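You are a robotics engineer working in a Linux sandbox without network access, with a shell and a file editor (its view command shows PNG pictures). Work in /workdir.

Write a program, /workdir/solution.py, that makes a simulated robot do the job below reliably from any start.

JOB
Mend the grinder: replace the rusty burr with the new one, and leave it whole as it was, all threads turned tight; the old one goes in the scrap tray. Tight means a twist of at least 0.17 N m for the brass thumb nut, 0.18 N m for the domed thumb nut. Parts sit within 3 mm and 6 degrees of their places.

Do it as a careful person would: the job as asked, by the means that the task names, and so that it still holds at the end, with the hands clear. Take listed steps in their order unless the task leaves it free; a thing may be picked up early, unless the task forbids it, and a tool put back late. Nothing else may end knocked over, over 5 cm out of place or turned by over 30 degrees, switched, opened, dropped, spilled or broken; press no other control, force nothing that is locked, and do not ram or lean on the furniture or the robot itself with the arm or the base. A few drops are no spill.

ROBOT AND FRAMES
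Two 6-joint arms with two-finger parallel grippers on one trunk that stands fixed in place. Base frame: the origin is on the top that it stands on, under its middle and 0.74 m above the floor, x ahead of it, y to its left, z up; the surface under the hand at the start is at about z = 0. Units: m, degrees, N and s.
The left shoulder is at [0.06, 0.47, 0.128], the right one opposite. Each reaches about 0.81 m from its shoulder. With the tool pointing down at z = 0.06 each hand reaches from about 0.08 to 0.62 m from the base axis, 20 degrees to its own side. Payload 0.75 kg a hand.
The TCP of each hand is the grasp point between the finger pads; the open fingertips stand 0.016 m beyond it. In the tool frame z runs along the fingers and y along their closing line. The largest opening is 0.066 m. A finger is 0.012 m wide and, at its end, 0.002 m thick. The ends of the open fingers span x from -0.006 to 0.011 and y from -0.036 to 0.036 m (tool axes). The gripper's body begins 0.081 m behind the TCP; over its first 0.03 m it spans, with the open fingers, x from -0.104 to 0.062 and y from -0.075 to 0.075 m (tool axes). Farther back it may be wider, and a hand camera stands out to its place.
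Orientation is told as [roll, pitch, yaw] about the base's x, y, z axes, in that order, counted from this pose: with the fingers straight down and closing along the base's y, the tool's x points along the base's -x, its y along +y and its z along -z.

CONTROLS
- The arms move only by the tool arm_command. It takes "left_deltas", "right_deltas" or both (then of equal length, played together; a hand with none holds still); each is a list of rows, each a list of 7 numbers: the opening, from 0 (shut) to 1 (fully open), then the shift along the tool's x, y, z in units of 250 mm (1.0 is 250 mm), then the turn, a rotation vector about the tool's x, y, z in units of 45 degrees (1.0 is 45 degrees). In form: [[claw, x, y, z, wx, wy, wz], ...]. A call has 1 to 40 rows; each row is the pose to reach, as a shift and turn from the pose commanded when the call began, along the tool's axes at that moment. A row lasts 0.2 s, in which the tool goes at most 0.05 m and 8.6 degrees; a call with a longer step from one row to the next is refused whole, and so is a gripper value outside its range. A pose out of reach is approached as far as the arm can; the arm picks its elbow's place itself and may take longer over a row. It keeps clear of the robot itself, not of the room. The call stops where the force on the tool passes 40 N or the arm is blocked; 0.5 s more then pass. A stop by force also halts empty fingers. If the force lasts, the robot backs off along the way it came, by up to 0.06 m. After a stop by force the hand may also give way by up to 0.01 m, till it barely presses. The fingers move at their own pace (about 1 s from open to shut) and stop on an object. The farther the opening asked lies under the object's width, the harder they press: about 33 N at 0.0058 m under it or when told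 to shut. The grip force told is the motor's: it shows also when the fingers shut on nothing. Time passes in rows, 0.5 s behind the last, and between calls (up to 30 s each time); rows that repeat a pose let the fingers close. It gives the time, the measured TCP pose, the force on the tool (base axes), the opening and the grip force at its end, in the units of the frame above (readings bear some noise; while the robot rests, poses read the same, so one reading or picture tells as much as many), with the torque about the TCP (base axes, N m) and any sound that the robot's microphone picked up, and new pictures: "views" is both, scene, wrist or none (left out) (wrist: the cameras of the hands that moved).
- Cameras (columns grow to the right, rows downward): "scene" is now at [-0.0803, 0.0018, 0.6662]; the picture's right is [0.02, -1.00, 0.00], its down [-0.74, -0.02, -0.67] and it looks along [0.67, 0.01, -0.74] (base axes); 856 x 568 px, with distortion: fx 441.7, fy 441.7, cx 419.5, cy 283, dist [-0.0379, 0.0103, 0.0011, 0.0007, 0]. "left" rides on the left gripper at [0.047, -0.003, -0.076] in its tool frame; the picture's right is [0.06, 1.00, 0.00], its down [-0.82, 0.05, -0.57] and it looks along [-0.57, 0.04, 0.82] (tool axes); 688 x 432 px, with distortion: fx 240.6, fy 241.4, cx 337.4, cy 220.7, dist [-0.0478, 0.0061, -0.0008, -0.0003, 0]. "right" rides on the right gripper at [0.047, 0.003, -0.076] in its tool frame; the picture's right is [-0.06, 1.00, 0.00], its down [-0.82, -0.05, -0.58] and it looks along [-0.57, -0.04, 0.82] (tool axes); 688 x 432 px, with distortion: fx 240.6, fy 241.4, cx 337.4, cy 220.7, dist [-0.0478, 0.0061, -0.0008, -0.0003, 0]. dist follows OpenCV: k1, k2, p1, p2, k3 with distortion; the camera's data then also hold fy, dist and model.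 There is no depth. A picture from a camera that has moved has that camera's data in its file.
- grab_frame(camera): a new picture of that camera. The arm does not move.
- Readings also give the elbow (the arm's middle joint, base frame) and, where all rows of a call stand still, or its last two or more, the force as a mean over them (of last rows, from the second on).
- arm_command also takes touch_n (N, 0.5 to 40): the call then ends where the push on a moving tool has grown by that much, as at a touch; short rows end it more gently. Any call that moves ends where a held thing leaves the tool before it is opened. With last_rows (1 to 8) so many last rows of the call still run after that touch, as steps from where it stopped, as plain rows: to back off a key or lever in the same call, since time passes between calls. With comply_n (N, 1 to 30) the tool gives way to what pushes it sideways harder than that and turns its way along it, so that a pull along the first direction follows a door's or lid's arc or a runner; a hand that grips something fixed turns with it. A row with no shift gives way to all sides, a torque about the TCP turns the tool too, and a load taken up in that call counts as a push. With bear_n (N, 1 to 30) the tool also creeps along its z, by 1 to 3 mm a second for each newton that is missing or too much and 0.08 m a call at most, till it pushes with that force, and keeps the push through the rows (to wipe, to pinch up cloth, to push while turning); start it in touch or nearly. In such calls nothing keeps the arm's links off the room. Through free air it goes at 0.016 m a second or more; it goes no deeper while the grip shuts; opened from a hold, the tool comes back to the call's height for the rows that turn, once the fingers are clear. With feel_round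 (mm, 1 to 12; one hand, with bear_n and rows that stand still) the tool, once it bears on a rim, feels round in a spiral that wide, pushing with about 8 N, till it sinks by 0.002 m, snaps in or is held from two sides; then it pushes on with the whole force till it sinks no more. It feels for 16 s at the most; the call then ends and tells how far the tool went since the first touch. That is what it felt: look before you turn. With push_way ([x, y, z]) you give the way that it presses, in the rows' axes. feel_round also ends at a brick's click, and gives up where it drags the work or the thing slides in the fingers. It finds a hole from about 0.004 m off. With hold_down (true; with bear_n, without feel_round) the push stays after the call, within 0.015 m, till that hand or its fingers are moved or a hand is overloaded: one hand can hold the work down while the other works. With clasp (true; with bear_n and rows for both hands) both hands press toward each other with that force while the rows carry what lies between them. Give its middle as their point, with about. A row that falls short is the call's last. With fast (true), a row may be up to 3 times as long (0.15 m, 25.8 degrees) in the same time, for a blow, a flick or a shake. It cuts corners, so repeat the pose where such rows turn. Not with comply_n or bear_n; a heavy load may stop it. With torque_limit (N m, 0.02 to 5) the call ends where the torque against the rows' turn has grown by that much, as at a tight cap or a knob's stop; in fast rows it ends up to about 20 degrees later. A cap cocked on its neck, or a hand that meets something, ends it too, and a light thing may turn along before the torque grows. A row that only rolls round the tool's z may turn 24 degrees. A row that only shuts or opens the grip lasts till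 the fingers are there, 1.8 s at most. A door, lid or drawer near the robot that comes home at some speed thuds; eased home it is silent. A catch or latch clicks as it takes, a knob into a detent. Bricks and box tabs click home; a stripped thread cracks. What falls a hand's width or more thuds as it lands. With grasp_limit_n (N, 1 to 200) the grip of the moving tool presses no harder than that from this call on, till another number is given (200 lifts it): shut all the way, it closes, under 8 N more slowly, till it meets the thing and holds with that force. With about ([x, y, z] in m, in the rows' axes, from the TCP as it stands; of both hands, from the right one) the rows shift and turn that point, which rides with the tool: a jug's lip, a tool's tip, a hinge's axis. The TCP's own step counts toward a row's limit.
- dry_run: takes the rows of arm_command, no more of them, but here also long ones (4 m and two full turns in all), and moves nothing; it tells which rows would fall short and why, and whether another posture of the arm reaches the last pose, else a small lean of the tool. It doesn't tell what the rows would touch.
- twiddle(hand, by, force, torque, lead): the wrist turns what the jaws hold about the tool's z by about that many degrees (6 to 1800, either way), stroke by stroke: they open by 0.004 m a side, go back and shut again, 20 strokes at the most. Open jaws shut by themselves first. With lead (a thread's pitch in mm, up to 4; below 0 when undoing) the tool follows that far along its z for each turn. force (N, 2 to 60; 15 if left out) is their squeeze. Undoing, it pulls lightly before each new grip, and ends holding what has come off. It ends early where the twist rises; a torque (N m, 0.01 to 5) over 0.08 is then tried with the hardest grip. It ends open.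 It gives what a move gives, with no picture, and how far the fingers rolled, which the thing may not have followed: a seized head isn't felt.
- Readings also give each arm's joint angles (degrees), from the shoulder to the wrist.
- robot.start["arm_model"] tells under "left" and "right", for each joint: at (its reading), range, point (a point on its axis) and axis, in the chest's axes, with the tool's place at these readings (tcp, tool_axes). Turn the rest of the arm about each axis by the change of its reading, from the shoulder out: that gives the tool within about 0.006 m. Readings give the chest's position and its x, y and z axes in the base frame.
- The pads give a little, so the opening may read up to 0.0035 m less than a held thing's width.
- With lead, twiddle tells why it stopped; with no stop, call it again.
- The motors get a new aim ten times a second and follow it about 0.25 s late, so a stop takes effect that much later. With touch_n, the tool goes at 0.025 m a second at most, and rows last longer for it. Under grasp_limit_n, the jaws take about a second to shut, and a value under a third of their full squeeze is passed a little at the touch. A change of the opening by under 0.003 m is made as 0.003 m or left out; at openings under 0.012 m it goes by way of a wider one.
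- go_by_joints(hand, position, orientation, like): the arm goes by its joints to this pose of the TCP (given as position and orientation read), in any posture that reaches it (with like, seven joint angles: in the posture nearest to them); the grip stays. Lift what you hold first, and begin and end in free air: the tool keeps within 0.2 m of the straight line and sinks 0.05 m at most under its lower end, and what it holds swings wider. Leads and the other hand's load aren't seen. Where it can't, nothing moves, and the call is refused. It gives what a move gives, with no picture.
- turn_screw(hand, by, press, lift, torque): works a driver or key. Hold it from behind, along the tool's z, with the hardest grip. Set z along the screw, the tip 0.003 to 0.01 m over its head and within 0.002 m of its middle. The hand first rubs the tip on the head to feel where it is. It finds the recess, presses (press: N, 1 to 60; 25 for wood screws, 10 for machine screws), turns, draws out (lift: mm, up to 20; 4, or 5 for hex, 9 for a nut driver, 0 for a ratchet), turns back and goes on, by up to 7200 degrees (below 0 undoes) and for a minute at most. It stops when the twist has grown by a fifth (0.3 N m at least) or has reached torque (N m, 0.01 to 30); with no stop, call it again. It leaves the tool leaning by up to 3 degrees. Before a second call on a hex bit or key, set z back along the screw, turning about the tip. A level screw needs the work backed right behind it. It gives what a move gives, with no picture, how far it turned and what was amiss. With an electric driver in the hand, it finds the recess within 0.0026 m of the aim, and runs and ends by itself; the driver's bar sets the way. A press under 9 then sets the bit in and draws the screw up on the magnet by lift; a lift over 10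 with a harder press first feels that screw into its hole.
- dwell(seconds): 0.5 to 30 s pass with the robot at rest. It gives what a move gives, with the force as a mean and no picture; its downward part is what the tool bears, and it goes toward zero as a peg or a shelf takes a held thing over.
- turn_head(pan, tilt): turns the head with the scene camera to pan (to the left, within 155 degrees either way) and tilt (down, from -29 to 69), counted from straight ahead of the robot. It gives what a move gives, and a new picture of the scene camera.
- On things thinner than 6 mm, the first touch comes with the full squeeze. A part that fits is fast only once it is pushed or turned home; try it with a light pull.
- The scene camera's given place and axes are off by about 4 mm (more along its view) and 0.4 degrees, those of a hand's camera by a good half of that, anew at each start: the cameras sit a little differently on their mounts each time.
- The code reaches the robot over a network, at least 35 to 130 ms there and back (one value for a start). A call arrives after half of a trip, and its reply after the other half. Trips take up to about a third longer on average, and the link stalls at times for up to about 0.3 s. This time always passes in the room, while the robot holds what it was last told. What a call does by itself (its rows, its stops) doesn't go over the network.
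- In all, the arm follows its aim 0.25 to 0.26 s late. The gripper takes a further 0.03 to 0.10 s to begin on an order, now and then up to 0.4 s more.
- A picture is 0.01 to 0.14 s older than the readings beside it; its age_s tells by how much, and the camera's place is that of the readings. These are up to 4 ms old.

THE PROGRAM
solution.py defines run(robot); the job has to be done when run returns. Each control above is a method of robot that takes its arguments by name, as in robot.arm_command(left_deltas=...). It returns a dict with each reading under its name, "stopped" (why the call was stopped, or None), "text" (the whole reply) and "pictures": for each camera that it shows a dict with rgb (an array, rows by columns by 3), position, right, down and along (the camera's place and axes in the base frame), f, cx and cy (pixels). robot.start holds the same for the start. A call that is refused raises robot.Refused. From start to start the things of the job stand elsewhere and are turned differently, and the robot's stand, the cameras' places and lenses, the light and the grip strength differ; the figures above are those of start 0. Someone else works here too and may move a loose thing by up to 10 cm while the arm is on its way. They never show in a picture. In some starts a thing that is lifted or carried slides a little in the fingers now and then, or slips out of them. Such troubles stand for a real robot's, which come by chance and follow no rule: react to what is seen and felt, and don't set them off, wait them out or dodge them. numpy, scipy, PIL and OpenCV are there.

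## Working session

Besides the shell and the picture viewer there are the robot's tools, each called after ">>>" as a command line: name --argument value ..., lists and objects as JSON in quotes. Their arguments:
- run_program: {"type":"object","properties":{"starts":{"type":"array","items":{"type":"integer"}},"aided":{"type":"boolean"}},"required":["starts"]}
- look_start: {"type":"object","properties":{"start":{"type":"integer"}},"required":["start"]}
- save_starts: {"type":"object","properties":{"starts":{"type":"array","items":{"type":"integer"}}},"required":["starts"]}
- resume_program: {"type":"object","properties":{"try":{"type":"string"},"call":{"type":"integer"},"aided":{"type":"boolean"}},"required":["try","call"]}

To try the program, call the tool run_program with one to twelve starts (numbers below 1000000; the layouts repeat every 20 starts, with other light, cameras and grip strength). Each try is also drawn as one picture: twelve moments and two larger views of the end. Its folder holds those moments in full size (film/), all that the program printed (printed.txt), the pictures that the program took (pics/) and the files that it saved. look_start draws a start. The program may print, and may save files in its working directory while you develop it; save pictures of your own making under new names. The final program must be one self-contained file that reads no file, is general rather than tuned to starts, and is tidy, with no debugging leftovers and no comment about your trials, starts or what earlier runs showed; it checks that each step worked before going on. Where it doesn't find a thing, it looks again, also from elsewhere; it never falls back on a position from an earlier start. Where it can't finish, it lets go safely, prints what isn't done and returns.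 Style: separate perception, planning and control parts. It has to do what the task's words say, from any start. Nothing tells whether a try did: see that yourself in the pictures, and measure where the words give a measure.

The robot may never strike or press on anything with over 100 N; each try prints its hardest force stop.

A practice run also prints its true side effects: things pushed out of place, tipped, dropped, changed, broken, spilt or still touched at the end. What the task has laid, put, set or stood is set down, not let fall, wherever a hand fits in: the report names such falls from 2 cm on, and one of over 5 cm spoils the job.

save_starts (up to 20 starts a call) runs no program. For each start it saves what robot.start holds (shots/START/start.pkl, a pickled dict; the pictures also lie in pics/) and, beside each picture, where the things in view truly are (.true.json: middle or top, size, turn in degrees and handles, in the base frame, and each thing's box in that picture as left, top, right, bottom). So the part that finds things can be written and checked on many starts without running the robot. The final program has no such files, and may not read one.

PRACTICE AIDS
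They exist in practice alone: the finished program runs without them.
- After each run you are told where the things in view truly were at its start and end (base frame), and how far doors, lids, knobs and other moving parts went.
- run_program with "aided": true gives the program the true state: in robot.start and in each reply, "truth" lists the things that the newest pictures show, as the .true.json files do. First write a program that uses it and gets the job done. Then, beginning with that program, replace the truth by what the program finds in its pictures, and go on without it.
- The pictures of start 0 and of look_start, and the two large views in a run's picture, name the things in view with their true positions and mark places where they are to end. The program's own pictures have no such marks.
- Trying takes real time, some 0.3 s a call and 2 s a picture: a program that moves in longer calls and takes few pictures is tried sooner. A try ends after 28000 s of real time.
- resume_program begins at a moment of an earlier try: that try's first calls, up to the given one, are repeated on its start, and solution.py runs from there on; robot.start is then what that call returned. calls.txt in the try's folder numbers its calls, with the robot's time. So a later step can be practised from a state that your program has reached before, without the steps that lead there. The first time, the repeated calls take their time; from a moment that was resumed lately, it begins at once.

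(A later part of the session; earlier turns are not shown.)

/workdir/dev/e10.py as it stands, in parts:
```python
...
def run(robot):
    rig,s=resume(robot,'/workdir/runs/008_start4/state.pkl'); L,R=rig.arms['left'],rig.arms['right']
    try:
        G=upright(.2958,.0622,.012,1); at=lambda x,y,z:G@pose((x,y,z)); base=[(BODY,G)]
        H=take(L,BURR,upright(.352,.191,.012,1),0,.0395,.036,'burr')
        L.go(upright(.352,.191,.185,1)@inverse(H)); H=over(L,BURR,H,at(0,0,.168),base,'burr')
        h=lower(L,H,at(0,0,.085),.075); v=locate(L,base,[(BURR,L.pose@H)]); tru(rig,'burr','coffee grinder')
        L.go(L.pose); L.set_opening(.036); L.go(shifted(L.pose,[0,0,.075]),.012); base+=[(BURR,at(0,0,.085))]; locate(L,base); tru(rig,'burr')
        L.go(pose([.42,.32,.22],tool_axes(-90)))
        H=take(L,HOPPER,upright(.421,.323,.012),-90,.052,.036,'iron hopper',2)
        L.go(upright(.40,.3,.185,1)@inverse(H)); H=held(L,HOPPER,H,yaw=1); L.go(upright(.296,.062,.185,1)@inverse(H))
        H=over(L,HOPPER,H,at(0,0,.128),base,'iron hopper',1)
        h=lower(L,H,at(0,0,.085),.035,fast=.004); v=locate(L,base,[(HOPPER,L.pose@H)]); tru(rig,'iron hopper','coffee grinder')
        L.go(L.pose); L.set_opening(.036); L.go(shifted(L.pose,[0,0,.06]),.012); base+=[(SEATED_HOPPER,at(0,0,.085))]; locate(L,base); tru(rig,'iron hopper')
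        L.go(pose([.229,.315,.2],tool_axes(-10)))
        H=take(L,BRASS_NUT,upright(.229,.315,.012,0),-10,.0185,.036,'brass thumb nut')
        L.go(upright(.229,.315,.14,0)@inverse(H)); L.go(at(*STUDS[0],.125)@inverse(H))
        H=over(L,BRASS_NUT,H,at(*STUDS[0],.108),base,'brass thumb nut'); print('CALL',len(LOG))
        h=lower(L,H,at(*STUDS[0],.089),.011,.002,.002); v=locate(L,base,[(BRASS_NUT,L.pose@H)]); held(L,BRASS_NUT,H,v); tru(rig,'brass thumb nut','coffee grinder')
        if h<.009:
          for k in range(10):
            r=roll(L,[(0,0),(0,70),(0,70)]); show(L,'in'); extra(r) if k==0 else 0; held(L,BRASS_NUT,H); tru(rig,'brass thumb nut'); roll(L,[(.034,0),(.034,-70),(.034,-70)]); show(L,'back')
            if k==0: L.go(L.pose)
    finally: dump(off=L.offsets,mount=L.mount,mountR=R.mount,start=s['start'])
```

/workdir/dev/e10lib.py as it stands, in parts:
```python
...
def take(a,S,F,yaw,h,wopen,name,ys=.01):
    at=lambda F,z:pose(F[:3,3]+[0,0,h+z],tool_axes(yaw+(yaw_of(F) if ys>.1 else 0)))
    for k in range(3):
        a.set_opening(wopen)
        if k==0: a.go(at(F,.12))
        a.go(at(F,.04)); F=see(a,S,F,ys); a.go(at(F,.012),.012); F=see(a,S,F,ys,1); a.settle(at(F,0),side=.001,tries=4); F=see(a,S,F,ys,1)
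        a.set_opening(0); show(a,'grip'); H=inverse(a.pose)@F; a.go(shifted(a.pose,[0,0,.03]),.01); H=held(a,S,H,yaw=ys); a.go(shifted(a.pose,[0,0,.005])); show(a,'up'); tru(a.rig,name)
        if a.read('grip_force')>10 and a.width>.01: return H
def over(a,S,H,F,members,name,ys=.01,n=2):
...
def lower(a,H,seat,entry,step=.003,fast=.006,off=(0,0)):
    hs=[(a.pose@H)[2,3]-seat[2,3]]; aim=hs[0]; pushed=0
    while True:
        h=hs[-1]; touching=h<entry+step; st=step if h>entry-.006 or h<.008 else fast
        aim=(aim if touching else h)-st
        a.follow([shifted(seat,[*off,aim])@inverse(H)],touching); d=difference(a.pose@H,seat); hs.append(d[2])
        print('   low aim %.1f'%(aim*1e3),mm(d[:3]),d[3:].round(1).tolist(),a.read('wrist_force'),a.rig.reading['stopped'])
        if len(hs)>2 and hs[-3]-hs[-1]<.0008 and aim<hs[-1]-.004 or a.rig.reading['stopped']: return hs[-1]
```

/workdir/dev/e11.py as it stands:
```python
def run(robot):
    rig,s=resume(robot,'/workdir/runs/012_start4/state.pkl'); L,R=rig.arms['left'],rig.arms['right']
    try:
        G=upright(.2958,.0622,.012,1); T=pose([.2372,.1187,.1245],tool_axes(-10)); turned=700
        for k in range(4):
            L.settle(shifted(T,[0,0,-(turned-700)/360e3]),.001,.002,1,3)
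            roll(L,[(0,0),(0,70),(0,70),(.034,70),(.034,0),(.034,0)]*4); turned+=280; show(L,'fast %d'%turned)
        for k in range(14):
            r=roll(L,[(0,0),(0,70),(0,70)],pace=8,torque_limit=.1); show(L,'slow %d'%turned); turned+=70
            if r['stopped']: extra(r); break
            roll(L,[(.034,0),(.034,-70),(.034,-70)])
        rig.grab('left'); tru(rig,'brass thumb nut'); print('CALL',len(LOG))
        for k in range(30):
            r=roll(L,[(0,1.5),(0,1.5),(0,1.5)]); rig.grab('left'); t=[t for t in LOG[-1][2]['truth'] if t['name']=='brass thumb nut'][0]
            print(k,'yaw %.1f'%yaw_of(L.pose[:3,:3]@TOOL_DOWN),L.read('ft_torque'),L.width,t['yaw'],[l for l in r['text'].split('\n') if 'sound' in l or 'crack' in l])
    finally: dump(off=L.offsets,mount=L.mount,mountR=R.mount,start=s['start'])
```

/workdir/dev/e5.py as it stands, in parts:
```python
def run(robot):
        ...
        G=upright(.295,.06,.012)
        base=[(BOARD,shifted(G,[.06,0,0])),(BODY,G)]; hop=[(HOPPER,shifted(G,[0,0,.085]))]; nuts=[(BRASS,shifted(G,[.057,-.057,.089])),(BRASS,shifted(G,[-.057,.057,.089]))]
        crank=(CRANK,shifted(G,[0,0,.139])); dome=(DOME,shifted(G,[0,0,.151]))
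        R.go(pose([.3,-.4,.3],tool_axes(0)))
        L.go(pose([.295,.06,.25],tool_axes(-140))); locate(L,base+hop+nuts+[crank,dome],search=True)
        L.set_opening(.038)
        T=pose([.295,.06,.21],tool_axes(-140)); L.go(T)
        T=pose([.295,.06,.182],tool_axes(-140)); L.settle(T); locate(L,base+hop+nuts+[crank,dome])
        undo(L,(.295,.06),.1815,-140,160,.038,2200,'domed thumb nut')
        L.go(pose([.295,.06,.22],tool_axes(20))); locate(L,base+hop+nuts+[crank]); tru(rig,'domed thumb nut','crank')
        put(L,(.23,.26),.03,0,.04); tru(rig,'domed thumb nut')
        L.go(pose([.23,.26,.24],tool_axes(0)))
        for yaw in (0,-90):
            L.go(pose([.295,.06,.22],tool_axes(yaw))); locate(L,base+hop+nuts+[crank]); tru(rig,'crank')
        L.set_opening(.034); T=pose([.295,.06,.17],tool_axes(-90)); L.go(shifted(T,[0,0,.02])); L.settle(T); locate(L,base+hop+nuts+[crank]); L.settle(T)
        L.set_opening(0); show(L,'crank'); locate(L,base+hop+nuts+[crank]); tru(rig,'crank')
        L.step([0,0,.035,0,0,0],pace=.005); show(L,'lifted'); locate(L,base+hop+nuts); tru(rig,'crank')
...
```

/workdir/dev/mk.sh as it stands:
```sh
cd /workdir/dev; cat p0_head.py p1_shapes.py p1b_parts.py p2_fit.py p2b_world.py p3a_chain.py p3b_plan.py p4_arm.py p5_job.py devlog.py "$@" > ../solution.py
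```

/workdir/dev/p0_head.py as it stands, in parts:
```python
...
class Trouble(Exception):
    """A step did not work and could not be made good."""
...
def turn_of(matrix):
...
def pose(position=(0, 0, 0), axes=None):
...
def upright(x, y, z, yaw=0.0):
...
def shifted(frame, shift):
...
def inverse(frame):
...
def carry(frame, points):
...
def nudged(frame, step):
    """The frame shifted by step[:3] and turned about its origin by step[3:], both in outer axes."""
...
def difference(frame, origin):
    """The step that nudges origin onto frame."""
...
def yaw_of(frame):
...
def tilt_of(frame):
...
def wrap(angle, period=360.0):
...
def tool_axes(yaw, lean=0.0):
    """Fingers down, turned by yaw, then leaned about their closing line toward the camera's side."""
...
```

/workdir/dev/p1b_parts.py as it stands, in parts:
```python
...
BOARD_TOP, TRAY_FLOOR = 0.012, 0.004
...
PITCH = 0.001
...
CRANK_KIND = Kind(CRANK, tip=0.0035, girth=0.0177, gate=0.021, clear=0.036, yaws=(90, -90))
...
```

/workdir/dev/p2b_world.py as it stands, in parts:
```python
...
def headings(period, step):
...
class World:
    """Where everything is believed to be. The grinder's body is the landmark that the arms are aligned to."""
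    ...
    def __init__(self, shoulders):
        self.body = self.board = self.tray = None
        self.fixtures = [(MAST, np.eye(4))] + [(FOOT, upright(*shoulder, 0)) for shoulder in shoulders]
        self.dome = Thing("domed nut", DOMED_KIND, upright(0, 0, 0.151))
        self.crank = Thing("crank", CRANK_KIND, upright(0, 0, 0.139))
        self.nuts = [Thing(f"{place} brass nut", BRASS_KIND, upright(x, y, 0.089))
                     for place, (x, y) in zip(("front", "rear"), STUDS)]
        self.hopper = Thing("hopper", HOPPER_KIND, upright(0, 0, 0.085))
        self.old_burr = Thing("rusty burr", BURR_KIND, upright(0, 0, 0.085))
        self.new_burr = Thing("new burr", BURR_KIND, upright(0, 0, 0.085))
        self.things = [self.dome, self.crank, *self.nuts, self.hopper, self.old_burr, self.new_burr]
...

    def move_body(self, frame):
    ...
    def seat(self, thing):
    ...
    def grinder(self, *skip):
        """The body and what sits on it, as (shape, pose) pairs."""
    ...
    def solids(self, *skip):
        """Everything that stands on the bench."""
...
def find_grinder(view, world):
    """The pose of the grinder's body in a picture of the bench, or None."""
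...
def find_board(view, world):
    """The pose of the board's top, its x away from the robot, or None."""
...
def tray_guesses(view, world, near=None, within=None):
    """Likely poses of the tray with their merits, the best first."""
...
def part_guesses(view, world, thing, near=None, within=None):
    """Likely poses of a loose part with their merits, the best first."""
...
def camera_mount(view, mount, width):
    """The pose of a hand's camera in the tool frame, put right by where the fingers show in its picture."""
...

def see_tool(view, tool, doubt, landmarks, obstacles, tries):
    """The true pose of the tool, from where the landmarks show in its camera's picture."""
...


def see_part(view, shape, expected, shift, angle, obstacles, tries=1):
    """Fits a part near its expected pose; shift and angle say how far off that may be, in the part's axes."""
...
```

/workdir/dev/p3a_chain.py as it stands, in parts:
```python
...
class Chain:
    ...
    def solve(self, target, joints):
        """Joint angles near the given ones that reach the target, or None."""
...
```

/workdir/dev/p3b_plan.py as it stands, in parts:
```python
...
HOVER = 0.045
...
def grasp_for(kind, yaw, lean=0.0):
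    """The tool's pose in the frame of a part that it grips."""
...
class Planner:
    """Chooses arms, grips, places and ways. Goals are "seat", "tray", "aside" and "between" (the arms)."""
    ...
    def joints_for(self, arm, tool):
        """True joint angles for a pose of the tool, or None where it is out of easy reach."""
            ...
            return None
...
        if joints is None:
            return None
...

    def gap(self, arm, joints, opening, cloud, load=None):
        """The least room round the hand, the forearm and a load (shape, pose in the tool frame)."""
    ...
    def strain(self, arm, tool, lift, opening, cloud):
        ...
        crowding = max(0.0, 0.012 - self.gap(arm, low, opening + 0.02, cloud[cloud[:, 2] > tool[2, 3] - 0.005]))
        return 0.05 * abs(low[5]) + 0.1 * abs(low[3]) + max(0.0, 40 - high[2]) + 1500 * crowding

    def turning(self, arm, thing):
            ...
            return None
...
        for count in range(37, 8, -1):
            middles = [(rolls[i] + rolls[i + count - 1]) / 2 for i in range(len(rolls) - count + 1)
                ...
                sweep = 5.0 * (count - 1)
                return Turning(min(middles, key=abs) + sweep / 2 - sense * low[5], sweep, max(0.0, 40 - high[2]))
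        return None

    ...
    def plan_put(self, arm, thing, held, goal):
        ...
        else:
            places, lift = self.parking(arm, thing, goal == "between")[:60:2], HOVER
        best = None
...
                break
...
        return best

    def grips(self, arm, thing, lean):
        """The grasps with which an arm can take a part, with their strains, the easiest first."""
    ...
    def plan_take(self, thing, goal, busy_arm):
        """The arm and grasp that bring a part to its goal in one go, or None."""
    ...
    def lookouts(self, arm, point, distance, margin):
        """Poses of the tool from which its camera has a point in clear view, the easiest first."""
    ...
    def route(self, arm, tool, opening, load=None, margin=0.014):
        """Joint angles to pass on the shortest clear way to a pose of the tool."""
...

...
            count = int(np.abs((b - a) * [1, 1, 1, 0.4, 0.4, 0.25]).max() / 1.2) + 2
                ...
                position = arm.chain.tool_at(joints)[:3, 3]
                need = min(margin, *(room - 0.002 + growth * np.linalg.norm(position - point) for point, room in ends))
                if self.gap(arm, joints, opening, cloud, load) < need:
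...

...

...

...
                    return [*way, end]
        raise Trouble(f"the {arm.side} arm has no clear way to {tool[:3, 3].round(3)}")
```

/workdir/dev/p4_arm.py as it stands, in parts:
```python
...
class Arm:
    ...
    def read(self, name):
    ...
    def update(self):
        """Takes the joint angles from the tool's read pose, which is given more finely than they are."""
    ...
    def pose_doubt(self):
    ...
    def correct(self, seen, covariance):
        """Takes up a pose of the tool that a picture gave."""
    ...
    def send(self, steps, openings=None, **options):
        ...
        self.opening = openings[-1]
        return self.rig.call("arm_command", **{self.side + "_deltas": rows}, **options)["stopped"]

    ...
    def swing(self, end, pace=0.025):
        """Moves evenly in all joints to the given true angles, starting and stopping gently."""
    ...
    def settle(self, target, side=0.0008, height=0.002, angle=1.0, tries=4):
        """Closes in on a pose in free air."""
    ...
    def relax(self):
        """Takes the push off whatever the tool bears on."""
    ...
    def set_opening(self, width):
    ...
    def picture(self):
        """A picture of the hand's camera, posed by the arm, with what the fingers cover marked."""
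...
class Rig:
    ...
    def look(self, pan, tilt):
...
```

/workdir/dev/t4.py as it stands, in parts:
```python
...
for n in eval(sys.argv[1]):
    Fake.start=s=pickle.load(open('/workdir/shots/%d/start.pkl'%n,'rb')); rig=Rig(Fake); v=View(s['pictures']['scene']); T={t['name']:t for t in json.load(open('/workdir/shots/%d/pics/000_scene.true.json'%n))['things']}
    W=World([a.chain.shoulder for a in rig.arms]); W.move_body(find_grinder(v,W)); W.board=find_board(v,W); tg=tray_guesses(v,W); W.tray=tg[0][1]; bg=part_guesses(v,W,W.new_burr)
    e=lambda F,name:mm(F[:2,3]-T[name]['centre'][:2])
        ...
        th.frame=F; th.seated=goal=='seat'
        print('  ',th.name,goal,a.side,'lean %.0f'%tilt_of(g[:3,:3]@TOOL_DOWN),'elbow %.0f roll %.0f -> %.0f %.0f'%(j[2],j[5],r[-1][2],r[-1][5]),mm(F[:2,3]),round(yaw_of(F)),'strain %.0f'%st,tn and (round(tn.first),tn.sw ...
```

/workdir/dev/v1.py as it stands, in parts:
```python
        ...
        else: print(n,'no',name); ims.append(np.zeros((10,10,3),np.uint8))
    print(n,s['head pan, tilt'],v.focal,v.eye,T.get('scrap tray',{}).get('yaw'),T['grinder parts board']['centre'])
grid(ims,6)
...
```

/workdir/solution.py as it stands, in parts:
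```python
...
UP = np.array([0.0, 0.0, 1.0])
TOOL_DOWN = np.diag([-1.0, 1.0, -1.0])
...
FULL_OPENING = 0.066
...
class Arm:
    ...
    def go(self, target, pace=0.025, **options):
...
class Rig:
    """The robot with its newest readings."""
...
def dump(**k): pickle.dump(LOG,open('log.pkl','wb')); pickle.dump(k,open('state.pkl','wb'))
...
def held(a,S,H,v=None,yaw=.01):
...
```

```bash
cd /workdir/dev; python - <<'E'
s=open('p3b_plan.py').read()
s=s.replace('''        waist = -np.degrees(np.arctan2(way[1], way[0]))
        roll = wrap(waist + yaw_of(tool[:3, :3] @ TOOL_DOWN))
        joints = arm.chain.solve(tool, [waist, 20, 70, 0, 85, roll])
''','''        bearing, senses = np.degrees(np.arctan2(way[1], way[0])), np.sign(arm.chain.axes[:, 2])
        roll = wrap(yaw_of(tool[:3, :3] @ TOOL_DOWN) - bearing)
        joints = arm.chain.solve(tool, [senses[0] * bearing, 20, 70, 0, 85, senses[5] * roll])
''')
s=s.replace('''        rolls = np.arange(-160, 161, 5)
        free = [self.gap(arm, np.r_[low[:5], roll], kind.opening, cloud) > 0.0005 for roll in rolls]
''','''        rolls, sense = np.arange(-160, 161, 5), np.sign(arm.chain.axes[5, 2])
        free = [self.gap(arm, np.r_[low[:5], sense * roll], kind.opening, cloud) > 0.002 for roll in rolls]
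''').replace("sweep / 2 - low[5], sweep","sweep / 2 - sense * low[5], sweep")
s=s.replace('''        for place in places:
            frames = [place] if kind.yaws else [place @ heading for heading in headings(360, 15)]
            strains = [self.strain(arm, frame @ inverse(held), lift, kind.opening, cloud) for frame in frames]
            if np.isfinite(min(strains)):
                return min(strains), frames[int(np.argmin(strains))]
        return None
''','''        best = None
        for rank, place in enumerate(places):
            if best is not None and best[0] < 3 + rank:
                break
            for frame in [place] if kind.yaws else [place @ heading for heading in headings(360, 15)]:
                strain = rank + self.strain(arm, frame @ inverse(held), lift, kind.opening, cloud)
                if strain < (np.inf if best is None else best[0]):
                    best = strain, frame
        return best
''').replace("+ 500 * crowding","+ 1500 * crowding")
s=s.replace('''        def is_clear(a, b):''','''        def is_clear(a, b, growth):''').replace("room - 0.002 + 0.15 * np","room - 0.002 + growth * np")
s=s.replace('''        for way in sorted(ways, key=length):
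            if all(is_clear(a, b) for a, b in zip([start, *way], [*way, end])):
                return [*way, end]
''','''        ways.sort(key=length)
        for growth in (0.2, 0.05, 0.0):
            for way in ways:
                if all(is_clear(a, b, growth) for a, b in zip([start, *way], [*way, end])):
                    return [*way, end]
''')
open('p3b_plan.py','w').write(s)
E
cat > p5_job.py <<'E'
# ======================================================================================
# Control: skills
# ======================================================================================

class Lost(Trouble):
    """A part is not where it should be: in the hand, or at its last known place."""


class Worker:
    """Finds, takes, carries, fits and turns parts, and checks each step."""

    TIGHT = 0.29        # twist, beyond that of free turning, to which nuts are tightened

    def __init__(self, robot):
        self.rig = Rig(robot)
        self.arms = self.rig.arms
        self.world = World([arm.chain.shoulder for arm in self.arms])
        self.planner = Planner(self.world, self.arms)
        self.busy = None        # the arm that is away from its rest
        self.load = None        # the thing in its hand, and
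        self.held = None        # that thing's pose in the tool frame

    # ---- moving about ----

    @staticmethod
    def rest_pose(arm):
        return pose((*(arm.chain.shoulder + [0.2, 0]), 0.29), tool_axes(0))

    def travel(self, arm, tool, margin=0.014):
        """Takes a hand to a pose by a clear way, after sending the other one to its rest."""
        if self.busy is not arm:
            self.rest()
        self.busy = arm
        load = (self.load.kind.shape, self.held) if self.load else None
        for joints in self.planner.route(arm, tool, max(arm.opening, arm.width), load, margin):
            self.check(arm, arm.swing(joints, 0.025 if load else 0.032))

    def rest(self):
        if self.busy is not None:
            self.travel(self.busy, self.rest_pose(self.busy))
            self.busy = None

    def move(self, arm, tool, pace=0.012, touching=False):
        self.check(arm, arm.go(tool, pace, touching))

    def check(self, arm, stopped=None):
        """Raises if the load has left the hand or the move was cut short."""
        if self.load and (abs(arm.width - self.load.kind.girth) > 0.006 or "left the tool" in (stopped or "")):
            thing, self.load = self.load, None
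            self.last_seen[thing] = (arm.pose @ self.held)[:3, 3]
            raise Lost(f"the {thing.name} slipped out of the hand")
        if stopped:
            raise Trouble(f"the {arm.side} arm {stopped}")

    # ---- looking ----

    def survey(self):
        """Clears the view, finds the grinder and its board, and aligns both arms to the grinder."""
        self.last_seen = {}
        for arm in self.arms:
            arm.swing(self.planner.joints_for(arm, self.rest_pose(arm)))
        for view in self.bench_views():
            body = find_grinder(view, self.world)
            if body is not None:
                self.world.move_body(body)
                self.world.board = find_board(view, self.world)
                if self.world.board is not None:
                    break
        else:
            raise Trouble("the grinder was not found on its board")
        self.world.tray = next((frame for merit, frame in tray_guesses(view, self.world) if merit > 0.7), None)
        self.world.new_burr.frame = next(
            (frame for merit, frame in part_guesses(view, self.world, self.world.new_burr) if merit > 0.75), None)
        for arm in reversed(self.arms):
            self.align(arm)

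    def bench_views(self):
        for pan, tilt in ((0, 56), (-22, 58), (22, 58), (0, 68)):
            yield self.rig.look(pan, tilt)

    def align(self, arm):
        """Learns where an arm's camera sits and what its joints are off by."""
        arm.set_opening(FULL_OPENING)
        target = carry(self.world.body, [0, 0, 0.11])
        self.busy = self.busy or arm
        for tool in self.planner.lookouts(arm, target, 0.23, 0.045)[:5]:
            self.travel(arm, tool, 0.045)
            view = arm.picture()
            view.covered[:] = False
            mount = camera_mount(view, arm.mount, arm.width)
            if mount is not None:
                arm.mount = mount
                if self.fix(arm, arm.picture(), 50, 0.5):
                    return
        raise Trouble(f"the {arm.side} hand's camera does not find the grinder")

    def fix(self, arm, view, tries=1, least=0.4):
        """Puts an arm's pose right by the grinder in its picture; tells whether that worked."""
        world = self.world
        unsure = [thing for thing in (world.crank, world.dome, *world.nuts) if thing.seated]
        marks = world.grinder(*unsure)
        others = [(thing.kind.shape, thing.frame) for thing in unsure]
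        if self.load:
            others.append((self.load.kind.shape, arm.pose @ self.held))
        for count in sorted({tries, max(tries, 12)}):
            match = see_tool(view, arm.pose, arm.pose_doubt(), marks, others, count)
            if match.share > least and match.count > 25:
                arm.correct(match.frame, match.covariance)
                view.frame = arm.pose @ arm.mount
                return True
        return False

    def sight(self, arm, thing, wide=False):
        """Takes a picture of a resting part and puts its place right; tells whether it was there."""
        view, kind = arm.picture(), thing.kind
        if thing.seated:
            self.fix(arm, view, 8 if wide else 1)
        shift = [0.0008, 0.0008, 0.002] if thing.seated else [0.005, 0.005, 0.003] if wide else 0.002
        angle = [6 if kind is CRANK_KIND and thing.seated else 0.7, 0.7, 3 if kind.yaws else 0.01]
        tries = 14 if wide else 1
        match = see_part(view, kind.shape, thing.frame, shift, angle, self.world.solids(thing), tries)
        if match.share < 0.33 or match.count < 12:
            return False
        thing.frame = match.frame
        return True

    def sight_load(self, arm, view=None):
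        """Puts right where the load lies in the hand."""
        view, kind = view or arm.picture(), self.load.kind
        expected = arm.pose @ self.held
        angle = [3, 1.5, 1.5] if kind.yaws else [1.2, 1.2, 0.01]
        starts = [shifted(expected, -slide * UP) for slide in (0, 0.003, 0.006, 0.009)]
        matches = [see_part(view, kind.shape, start, [0.0015, 0.0015, 0.002], angle, self.world.grinder(), 2)
                   for start in starts]
        best = max(zip(matches, (1, 0.9, 0.85, 0.8)), key=lambda pair: pair[0].share * pair[1])[0]
        if best.share > 0.3:
            self.held = inverse(arm.pose) @ best.frame

    def find(self, thing):
        """Looks for a loose part: from the head, then with the hands' cameras."""
        world = self.world
        near = self.last_seen.get(thing, world.body[:3, 3])
        for view in self.search_views(near):
            for merit, frame in part_guesses(view, world, thing)[:2]:
                if merit > 0.75 and self.confirm(thing, frame):
                    return
        raise Trouble(f"the {thing.name} was not found")

    def search_views(self, near):
        world = self.world
        self.rest()
        yield self.rig.look(0, 56)
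        points = [near, *carry(world.body, [[0.14, 0, 0], [0, 0.2, 0], [0, -0.2, 0], [-0.17, 0, 0]])]
        for point in points:
            if self.look_at(np.r_[point[:2], BOARD_TOP], 0.24):
                yield self.busy.picture()

    def look_at(self, point, distance):
        for arm in sorted(self.arms, key=lambda arm: np.linalg.norm(point[:2] - arm.chain.shoulder)):
            for tool in self.planner.lookouts(arm, point, distance, 0.02)[:1]:
                self.travel(arm, tool)
                return True
        return False

    def confirm(self, thing, frame):
        """Goes to see whether a part lies where it seemed to."""
        if self.look_at(frame[:3, 3], 0.17):
            thing.frame = frame
            if self.sight(self.busy, thing, wide=True):
                return True
        thing.frame = None
        return False

    # ---- taking ----

    def grip_pose(self, thing, grasp):
        return upright(*thing.frame[:3, 3], yaw_of(thing.frame)) @ grasp

    def approach(self, arm, thing, grasp):
        """Brings the open fingers round a part, steering by the hand's camera."""
        kind = thing.kind
        if self.busy is not arm:
            self.rest()
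        arm.set_opening(kind.opening)
        hover = min(kind.clear, 0.06) if thing.seated else HOVER
        self.travel(arm, shifted(self.grip_pose(thing, grasp), hover * UP))
        for height in (0.022, 0.0):
            if not self.sight(arm, thing, wide=height > 0) and not self.sight(arm, thing, wide=True):
                self.last_seen[thing], thing.frame, thing.seated = thing.frame[:3, 3], None, False
                raise Lost(f"the {thing.name} is not at its place")
            tool = self.grip_pose(thing, grasp)
            arm.settle(shifted(tool, (arm.pose[2, 3] - tool[2, 3]) * UP), side=0.0025, angle=2)
            self.move(arm, shifted(tool, (height + 0.002) * UP), 0.008)
        self.sight(arm, thing)
        arm.settle(self.grip_pose(thing, grasp), side=0.001, height=0.0013)

    def take(self, arm, thing, grasp):
        """Grips a part, undoing it if it is a nut on its thread, and lifts it clear."""
        kind, seated = thing.kind, thing.seated
        self.approach(arm, thing, grasp)
        if seated and kind.thread:
            self.unscrew(arm, thing)
        else:
            arm.set_opening(0.0)
            self.held = inverse(arm.pose) @ thing.frame
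        base = thing.seat[2, 3] + self.world.body[2, 3] if seated else thing.frame[2, 3]
        self.load, thing.frame, thing.seated = thing, None, False
        self.check(arm)
        self.lift(arm, base + (kind.clear if seated else 0.022))
        self.sight_load(arm)
        self.lift(arm, base + (kind.clear if seated else 0.02))

    def lift(self, arm, z):
        """Raises the load straight up till its underside is at z."""
        line = arm.pose
        for _ in range(8):
            rise = z - (arm.pose @ self.held)[2, 3]
            if rise < 0.003:
                return
            self.move(arm, pose((*line[:2, 3], arm.pose[2, 3] + min(rise, 0.03)), line[:3, :3]), 0.008)
            if arm.read("wrist_force")[2] < -14 - self.load.kind.weight:
                arm.relax()
                self.wiggle(arm)
        raise Trouble(f"the {self.load.name} does not come free")

    # ---- putting ----

    def lower(self, arm, frame, gate=None):
        """Lowers the load onto a pose till it bears on something; gives how high above the pose it then is."""
        def height():
            return (arm.pose @ self.held)[2, 3] - frame[2, 3]

        aim, idle = height(), 0
        while aim > -0.022 and idle < 4:
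            before = height()
            wary = before < 0.016 or gate is not None and -0.024 < before - gate < 0.012
            step = 0.0025 if wary else 0.006
            touching = before < (gate or 0.004) + step
            aim = (aim if touching else before) - step
            self.move(arm, shifted(frame, aim * UP) @ inverse(self.held), touching=touching)
            progress = (before - height()) / step
            idle = idle + 1 if progress < 0.25 else 0
            if arm.read("wrist_force")[2] + self.load.kind.weight > (7 if progress < 0.5 else 14):
                break
        return height()

    def wiggle(self, arm):
        """Rocks the load a little to all sides, so that it finds its way."""
        centre = arm.pose
        for radius in (0.001, 0.002):
            for angle in np.radians(np.arange(0, 360, 90) + 45000 * radius):
                step = np.r_[radius * np.cos(angle), radius * np.sin(angle), -0.003, 0, 0, 2 * np.cos(angle)]
                self.move(arm, nudged(centre, step), touching=True)
                if arm.pose[2, 3] < centre[2, 3] - 0.0018:
                    return True
        return False

    def release(self, arm, rise):
        """Lets go of the load where it stands and draws the hand up."""
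        thing = self.load
        arm.relax()
        thing.frame, self.load = arm.pose @ self.held, None
        arm.set_opening(thing.kind.opening)
        self.move(arm, shifted(arm.pose, rise * UP))

    def set_down(self, arm, goal):
        thing = self.load
        frame = self.plan_put(arm, goal)
        self.travel(arm, shifted(frame, (0.04 if goal == "tray" else 0.024) * UP) @ inverse(self.held))
        self.sight_load(arm)
        self.lower(arm, frame)
        self.release(arm, 0.035)
        thing.frame = upright(*thing.frame[:3, 3], yaw_of(thing.frame))
        if not self.sight(arm, thing, wide=True):
            self.last_seen[thing], thing.frame = thing.frame[:3, 3], None
            raise Lost(f"the {thing.name} is not where it was set down")

    def plan_put(self, arm, goal):
        put = self.planner.plan_put(arm, self.load, self.held, goal)
        if put is None:
            raise Trouble(f"there is no way to put the {self.load.name} down")
        return put[1]

    def line_up(self, arm, frame, height, wide=False):
        """Holds the load over a pose on the grinder, by pictures that show both."""
        for attempt in range(3):
            view = arm.picture()
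            fixed = self.fix(arm, view, 8 if wide and attempt == 0 else 1)
            self.sight_load(arm, view)
            tool = self.tool_for(shifted(frame, height * UP))
            miss = difference(tool, arm.pose)
            if fixed and np.hypot(*miss[:2]) < 0.001 and abs(miss[2]) < 0.004:
                return
            arm.settle(tool, height=0.003)
            self.check(arm)

    def tool_for(self, frame):
        return frame @ inverse(self.held)

    def mount(self, arm):
        """Puts the load on its seat, and tightens it if it is a nut."""
        thing, kind = self.load, self.load.kind
        frame = self.plan_put(arm, "seat")
        self.travel(arm, self.tool_for(shifted(frame, kind.clear * UP)))
        self.line_up(arm, frame, kind.clear - 0.003, wide=True)
        for attempt in range(4):
            if kind.clear - kind.gate > 0.02:
                self.move(arm, self.tool_for(shifted(frame, (kind.gate + 0.018) * UP)), 0.008)
                self.line_up(arm, frame, kind.gate + 0.012)
            if self.sink(arm, frame):
                break
            self.lift(arm, frame[2, 3] + kind.gate + 0.01)
            self.line_up(arm, frame, kind.gate + 0.008)
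        else:
            raise Trouble(f"the {thing.name} does not go onto its seat")
        thing.seated = True
        if kind.thread:
            self.screw(arm, thing)
            self.move(arm, shifted(arm.pose, 0.022 * UP))
        else:
            self.release(arm, 0.035)
            thing.frame = self.world.seat(thing)
        self.inspect(arm, thing)

    def sink(self, arm, frame):
        """Lowers the load along its shaft or stud, and tells whether it got all the way."""
        kind = self.load.kind
        for _ in range(3):
            self.lower(arm, frame, kind.gate)
            view = arm.picture()
            self.fix(arm, view)
            self.sight_load(arm, view)
            if (arm.pose @ self.held)[2, 3] - frame[2, 3] < (kind.thread + kind.gate) / 2 if kind.thread else \
                    (arm.pose @ self.held)[2, 3] - frame[2, 3] < 0.003:
                return True
            if not self.wiggle(arm):
                return False
        return False

    def inspect(self, arm, thing):
        """Checks that a part sits on its seat."""
        seen = self.sight(arm, thing)
        miss = difference(thing.frame, self.world.seat(thing))
        if not seen or np.linalg.norm(miss[:3]) > 0.003:
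            raise Trouble(f"the {thing.name} does not sit right")

    # ---- threads ----

    def centre(self, arm, thing, yaw, drop=0.0):
        """Looks at a nut between the open fingers and centres them on it; gives its height over its seat."""
        thing.frame = shifted(thing.frame, -drop * UP)
        if not self.sight(arm, thing) and not self.sight(arm, thing, wide=True):
            self.last_seen[thing], thing.frame, thing.seated = thing.frame[:3, 3], None, False
            raise Lost(f"the {thing.name} has come off its thread")
        arm.settle(upright(*thing.frame[:3, 3]) @ grasp_for(thing.kind, yaw), height=0.0015)
        return thing.frame[2, 3] - self.world.seat(thing)[2, 3]

    @staticmethod
    def strokes(arm, kind, sweep, count, **options):
        """Grips, turns clockwise by sweep, lets go and turns back, count times."""
        wide = kind.opening
        return arm.roll([(0, 0), (0, sweep), (0, sweep), (wide, sweep), (wide, 0), (wide, 0)] * count, **options)

    @staticmethod
    def most_strokes(sweep):
        return 40 // (4 + 2 * int(np.ceil(sweep / 23.5)))

    def unscrew(self, arm, thing):
        """Turns a nut off its thread; ends with the nut in the grip."""
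        kind, turning = thing.kind, self.planner.turning(arm, thing)
        sweep, last = turning.sweep, turning.first - turning.sweep
        per_stroke, start = sweep / 360 * PITCH, thing.frame[2, 3]
        arm.roll([(kind.opening, wrap(yaw_of(arm.pose[:3, :3] @ TOOL_DOWN) - last))])
        turned, count = 0.0, 0
        while turned < 2 * kind.thread:
            self.centre(arm, thing, last, -count * per_stroke)
            risen = max(turned, thing.frame[2, 3] - start - 0.0005)
            count = min(self.most_strokes(sweep), int((kind.thread - 0.0001 - risen) / per_stroke))
            if count > 0:
                self.check(arm, self.strokes(arm, kind, -sweep, count))
            else:
                count = 1 if sweep > 120 else 2
                if count > 1:
                    self.check(arm, self.strokes(arm, kind, -sweep, 1))
                self.held = inverse(arm.pose) @ shifted(thing.frame, count * per_stroke * UP)
                self.check(arm, arm.roll([(0, 0), (0, -sweep), (0, -sweep)]))
                if self.comes_off(arm):
                    return
                self.check(arm, arm.roll([(kind.opening, 0), (kind.opening, sweep), (kind.opening, sweep)]))
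            turned += count * per_stroke
        raise Trouble(f"the {thing.name} does not come off its thread")

    def comes_off(self, arm):
        """Pulls lightly at what the hand grips."""
        start = arm.pose
        for step in range(1, 6):
            arm.go(shifted(start, 0.0018 * step * UP), touching=True)
            rise = arm.pose[2, 3] - start[2, 3]
            if arm.read("wrist_force")[2] < -8 and rise < 0.0018 * step - 0.0008:
                break
            if rise > 0.004:
                return True
        arm.relax()
        return False

    def screw(self, arm, thing):
        """Starts the held nut on its thread, runs it down and tightens it; ends with open fingers."""
        kind, turning = thing.kind, self.planner.turning(arm, thing)
        sweep, first, wide = turning.sweep, turning.first, kind.opening
        per_stroke = sweep / 360 * PITCH
        self.check(arm, arm.roll([(0, sweep), (0, sweep)]))
        arm.relax()
        thing.frame, self.load = upright(*(arm.pose @ self.held)[:3, 3]), None
        self.check(arm, arm.roll([(wide, 0), (wide, -sweep), (wide, -sweep)]))
        turned, count, free = per_stroke, 0, []
        while turned < 2 * kind.thread:
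            left = min(self.centre(arm, thing, first, count * per_stroke) - 0.0005, kind.thread - turned)
            count = min(self.most_strokes(sweep), int((left - 0.0008) / per_stroke))
            if count > 0:
                self.check(arm, self.strokes(arm, kind, sweep, count))
            else:
                count = 1 if sweep > 120 else 3
                for _ in range(count):
                    if self.snug(arm, kind, first, sweep, free):
                        return
            turned += count * per_stroke
        raise Trouble(f"the {thing.name} does not get tight")

    def snug(self, arm, kind, first, sweep, free):
        """One slow stroke that feels for the seat, and there tightens the nut; tells whether it is tight."""
        def used():
            return wrap(first - sweep / 2 - yaw_of(arm.pose[:3, :3] @ TOOL_DOWN)) + sweep / 2

        tight = False
        if arm.roll([(0, 0), (0, sweep), (0, sweep)], pace=8, torque_limit=0.1):
            friction, twists = np.clip(np.median(free or [0.06]), 0.03, 0.15), [0, 0]
            while not tight and used() < sweep + 2 and (len(twists) < 9 or max(twists[-3:]) > friction + 0.07):
                arm.roll([(0, 2.0)] * 3)
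                twists.append(arm.read("ft_torque")[2])
                tight = np.mean(twists[-2:]) > friction + self.TIGHT
        else:
            free.append(arm.read("ft_torque")[2])
        arm.set_opening(kind.opening)
        if not tight:
            arm.roll([(kind.opening, -used())] * 2)
        return tight

    # ---- whole steps ----

    def bring(self, thing, goal):
        """Brings a part to its goal, whatever befalls it on the way."""
        for _ in range(8):
            try:
                if thing.frame is None:
                    self.find(thing)
                    if goal == "aside":
                        return
                stage, plan = goal, self.planner.plan_take(thing, goal, self.busy)
                if plan is None:
                    stage, plan = "between", self.planner.plan_take(thing, "between", self.busy)
                if plan is None:
                    raise Trouble(f"the {thing.name} cannot be reached")
                self.take(plan[0], thing, plan[1])
                if stage == "seat":
                    self.mount(plan[0])
                else:
                    self.set_down(plan[0], stage)
                if stage == goal:
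                    return
            except Lost as loss:
                print(loss)
        raise Trouble(f"the {thing.name} was lost too often")


# ======================================================================================
# The job
# ======================================================================================

def mend(worker):
    world = worker.world
    steps = [(thing, "aside") for thing in (world.dome, world.crank, *world.nuts, world.hopper)]
    steps += [(world.old_burr, "tray")]
    steps += [(thing, "seat") for thing in (world.new_burr, world.hopper, *world.nuts, world.crank, world.dome)]
    worker.survey()
    if world.new_burr.frame is None:
        worker.find(world.new_burr)
    for thing, goal in steps:
        worker.bring(thing, goal)
    worker.rest()


E
cat > devlog.py <<'E'
import pickle, os, sys, time, traceback
LOG=[]; NC=[0]; TR=[None]; STATE={}; OUT=open('trace.txt','w',buffering=1)
def mm(v): return np.round(np.asarray(v)*1e3,1).tolist()
def say(*a): print(NC[0],*a,file=OUT)
_call=Rig.call
def _lcall(self,name,**k):
    r=_call(self,name,**k); NC[0]+=1
    if r.get('truth'): TR[0]=r['truth']
    LOG.append((name,k,{a:b for a,b in r.items() if a not in('pictures','truth','text')},NC[0]))
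    snd=[l for l in r['text'].split('\n') if not l.startswith(('left_','right_','chest','head pan','t:','left joints','right joints'))]
    if snd and name=='arm_command': say('   >>',' | '.join(snd)[:200])
    return r
def _lgrab(self,camera):
    r=self.robot.grab_frame(camera=camera); NC[0]+=1; TR[0]=r.get('truth'); a=[a for a in self.arms if a.side==camera][0]
    LOG.append(('grab',camera,dict(truth=TR[0],tool=a.pose,mount=a.mount,width=a.width,cam={k:v for k,v in r['pictures'][camera].items() if k!='rgb'}),NC[0])); return r['pictures'][camera]
Rig.call=_lcall; Rig.grab=_lgrab
NAMES={'domed nut':'domed thumb nut','front brass nut':'brass thumb nut','rear brass nut':'brass thumb nut','hopper':'iron hopper','new burr':'burr'}
def tru(thing,F):
    c=[t for t in TR[0] or [] if t['name']==NAMES.get(thing.name,thing.name)]
    if not c: return ''
    p=carry(F,thing.kind.shape.middle) if F is not None else np.zeros(3); t=min(c,key=lambda t:np.linalg.norm(t['centre']-p))
    return 'TRUE d=%s tilt %s yaw %s'%(np.round((p-t['centre'])*1e3).astype(int).tolist(),t['tilt'],t['yaw'])
def st(a): return 'p %s F %s Tz %s w %.1f/%.0f'%(mm(a.pose[:3,3]),a.read('wrist_force'),a.read('ft_torque')[2],a.width*1e3,a.read('grip_force'))
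def hook(cls,name,pre=None,post=None):
    f=getattr(cls,name) if cls else globals()[name]
    def g(*a,**k):
        if pre: pre(*a,**k)
        r=f(*a,**k)
        if post: post(r,*a,**k)
        return r
    if cls: setattr(cls,name,g)
    else: globals()[name]=g
LAST={}
def _keep(r,view,shape,expected,*a,**k):
    LAST.setdefault('m',[]).append(r)
    if LOG and LOG[-1][0]=='grab': LOG[-1][2].setdefault('fits',[]).append((view.frame,expected,r.frame,r.share,r.count))
hook(None,'see_part',post=_keep)
hook(None,'see_tool',post=lambda r,v,tool,*a,**k:say('    fix',mm(difference(r.frame,tool)[:3]),difference(r.frame,tool)[3:].round(1).tolist(),'%.2f'%r.share,r.count))
def _shares(): s=' '.join('%.2f/%d'%(m.share,m.count) for m in LAST.pop('m',[])); return s
hook(Worker,'sight',post=lambda r,w,a,t,*x,**k:say('    sight',t.name,r,_shares(),mm((inverse(w.world.seat(t))@t.frame)[:3,3] if t.seated else t.frame[:3,3]),turn_of(t.frame).round(0).tolist() if t.kind.yaws else '',tru(t,t.frame)))
hook(Worker,'sight_load',post=lambda r,w,a,*x,**k:say('    load',_shares(),'H',mm(w.held[:3,3]),'rel',mm((inverse(w.world.seat(w.load))@a.pose@w.held)[:3,3]),turn_of(a.pose@w.held).round(1).tolist(),tru(w.load,a.pose@w.held)))
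hook(Worker,'move',post=lambda r,w,a,T,*x,**k:say('      move miss',mm(difference(a.pose,T)[:3]),st(a)))
hook(Worker,'travel',post=lambda r,w,a,T,*x,**k:say('   travel',a.side,'miss',mm(difference(a.pose,T)[:3]),'q',a.joints.round().tolist(),st(a)))
hook(Arm,'roll',post=lambda r,a,keys,*x,**k:say('      roll',len(keys),max(keys,key=lambda k:abs(k[1]))[1],st(a),'yaw %.0f'%yaw_of(a.pose[:3,:3]@TOOL_DOWN)))
hook(Worker,'comes_off',post=lambda r,w,a:say('    pull',r,st(a)))
hook(Worker,'lower',post=lambda r,w,a,*x,**k:say('   lowered %.1f'%(r*1e3),st(a)))
hook(Worker,'wiggle',post=lambda r,w,a,*x,**k:say('   wiggle',r,st(a)))
hook(None,'part_guesses',post=lambda r,v,w,t,*a,**k:say('   guesses',t.name,[('%.2f'%m,np.round(f[:3,3]*1e3).tolist(),round(tilt_of(f))) for m,f in r[:4]],tru(t,r[0][1]) if r else ''))
hook(Worker,'take',pre=lambda w,a,t,g:say('  TAKE',t.name,a.side,'lean %.0f'%tilt_of(g[:3,:3]@TOOL_DOWN),'t',w.rig.reading['t']))
def snap(w,*key):
    rob=w.rig.robot; rd=w.rig.reading; w.rig.robot=None; w.rig.reading={k:v for k,v in rd.items() if k not in('pictures','truth')}
    names={id(v):k for k,v in globals().items() if isinstance(v,(Shape,Kind))}
    import io; b=io.BytesIO()
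    class P(pickle.Pickler):
        def persistent_id(s,o):
            if id(o) in names: return names[id(o)]
            if isinstance(o,type) and globals().get(o.__name__) is o and o.__name__ in('Worker','Rig','Arm','Chain','World','Thing','Planner','Turning'): return o.__name__
    try: P(b).dump(w); STATE[NC[0]]=(key,b.getvalue())
    except Exception as e: say('snapfail',e)
    w.rig.robot=rob; w.rig.reading=rd
def unsnap(robot,path,call):
    import io; key,b=pickle.load(open(path+'/state.pkl','rb'))[call]
    class U(pickle.Unpickler):
        def persistent_load(s,k): return globals()[k]
    w=U(io.BytesIO(b)).load(); w.rig.robot=robot; w.rig.reading.update(robot.start); NC[0]=call; return w,key
def _bring(w,t,goal): snap(w,t.name,goal); say('BRING',t.name,goal,'t',w.rig.reading['t'])
hook(Worker,'bring',pre=_bring)
def guarded(f):
    try: f(); print('DONE')
    except Exception as e: say(traceback.format_exc()); print('FAILED at call',NC[0],repr(e)[:150])
    finally: pickle.dump(LOG,open('log.pkl','wb')); pickle.dump(STATE,open('state.pkl','wb')); print('cpu %.0f'%time.process_time())
E
cat > e_full.py <<'E'
def run(robot):
    guarded(lambda:mend(Worker(robot)))
E
(python t4.py '[0,2]' p > /tmp/a.txt 2>&1 & python t4.py '[17,1]' p > /tmp/b.txt 2>&1; wait); cat /tmp/a.txt /tmp/b.txt | cut -c1-150
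```

```text
0 G [293.8, 109.4] [-1.2, -0.6] B [-4.3, -1.7] -0.5 T [-8.5, -1.9] [1.09, 0.93, 0.74] b [1.1, 1.7] [0.97, 0.64] [True, True]
   domed nut aside left lean 0 elbow 76 roll 90 -> 132 37 [240.0, 265.0] -45 strain 19 (33, 180.0) via [171, 55] 46.3s
   crank aside left lean 0 elbow 76 roll -33 -> 85 -54 [435.0, 190.0] 0 strain 15 None via [206, 206, 57] 4.7s
   front brass nut aside left lean 0 elbow 106 roll 50 -> 123 16 [300.0, 265.0] -15 strain 19 (-10, 75.0) via [171, 56] 9.0s
   rear brass nut aside left lean 0 elbow 60 roll 50 -> 133 -5 [315.0, 400.0] -15 strain 19 (-5, 80.0) via [142, 55] 7.2s
   hopper aside left lean 0 elbow 69 roll -33 -> 99 -67 [435.0, 310.0] 0 strain 3 None via [254, 89] 1.3s
   rusty burr tray right lean 30 elbow 40 roll -8 -> 152 58 [271.5, -316.9] -60 strain 7 None via [236, 71] 2.6s
   new burr seat left lean 0 elbow 128 roll 3 -> 72 -3 [293.8, 109.4] -30 strain 0 None via [236, 223] 3.1s
   hopper seat left lean 0 elbow 96 roll -67 -> 69 -33 [293.8, 109.4] 0 strain 2 None via [249, 237] 1.2s
   front brass nut seat left lean 0 elbow 121 roll 10 -> 106 50 [237.3, 166.9] 5 strain 0 (-10, 75.0) via [165, 142] 2.3s
   rear brass nut seat left lean 0 elbow 131 roll -0 -> 60 50 [350.3, 51.9] -5 strain 0 (-5, 80.0) via [140, 142] 2.8s
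   crank seat left lean 0 elbow 83 roll -54 -> 76 -33 [293.8, 109.4] 0 strain 2 None via [206, 206] 0.8s
   domed nut seat left lean 0 elbow 130 roll 33 -> 76 90 [293.8, 109.4] 3 strain 0 (33, 180.0) via [203, 203] 3.0s
2 G [292.2, 59.2] [-2.8, -0.8] B [2.7, -0.1] 0.3 T [1.8, 2.0] [0.98, 0.87, 0.67] b [-0.9, 0.7] [0.97, 0.58] [True, True]
   domed nut aside left lean 0 elbow 63 roll 90 -> 83 25 [420.0, 160.0] -44 strain 16 (30, 180.0) via [195, 56] 12.8s
   crank aside left lean 0 elbow 62 roll -29 -> 99 35 [405.0, 235.0] 91 strain 15 None via [206, 56] 2.2s
   front brass nut aside left lean 0 elbow 95 roll 55 -> 107 3 [405.0, 295.0] -14 strain 14 (-9, 70.0) via [195, 55] 5.2s
   rear brass nut aside left lean 0 elbow 38 roll 50 -> 96 -63 [465.0, 325.0] -74 strain 19 (-8, 75.0) via [221, 220, 56] 25.4s
   hopper aside left lean 0 elbow 54 roll -29 -> 122 -43 [270.0, 250.0] 1 strain 2 None via [229, 89] 2.5s
   rusty burr tray right lean 20 elbow 44 roll 6 -> 149 -8 [281.8, -363.0] -30 strain 1 None via [235, 70] 2.1s
   new burr seat right lean 20 elbow 103 roll -8 -> 44 6 [292.2, 59.2] 1 strain 1 None via [238, 225] 3.7s
   hopper seat left lean 0 elbow 120 roll -43 -> 54 -29 [292.2, 59.2] 1 strain 1 None via [237, 237] 1.5s
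   front brass nut seat left lean 0 elbow 105 roll -2 -> 95 55 [234.6, 115.5] 6 strain 0 (-9, 70.0) via [190, 142] 4.0s
   rear brass nut seat left lean 0 elbow 94 roll -70 -> 38 50 [349.9, 2.9] 7 strain 2 (-8, 75.0) via [291, 142] 3.3s
   crank seat left lean 0 elbow 97 roll 35 -> 62 -29 [292.2, 59.2] 1 strain 1 None via [206, 206] 1.3s
   domed nut seat left lean 0 elbow 81 roll 26 -> 63 90 [292.2, 59.2] 0 strain 0 (30, 180.0) via [215, 203] 2.1s
17 G [245.7, -32.7] [0.7, 7.3] B [-2.5, 8.5] 0.6 T [2.4, 5.4] [1.03, 0.91, 0.73] b [-1.5, 9.4] [1.0, 0.5] [True, True]
Traceback (most recent call last):
  File "/workdir/dev/t4.py", line 17, in <module>
    r=P.route(a,shifted(F@g,(th.kind.clear if goal=='seat' else .025)*UP),th.kind.girth,(th.kind.shape,inverse(g)))
  File "<string>", line 978, in route
dv.Trouble: the right arm has no clear way to [ 0.195 -0.23   0.056]
```

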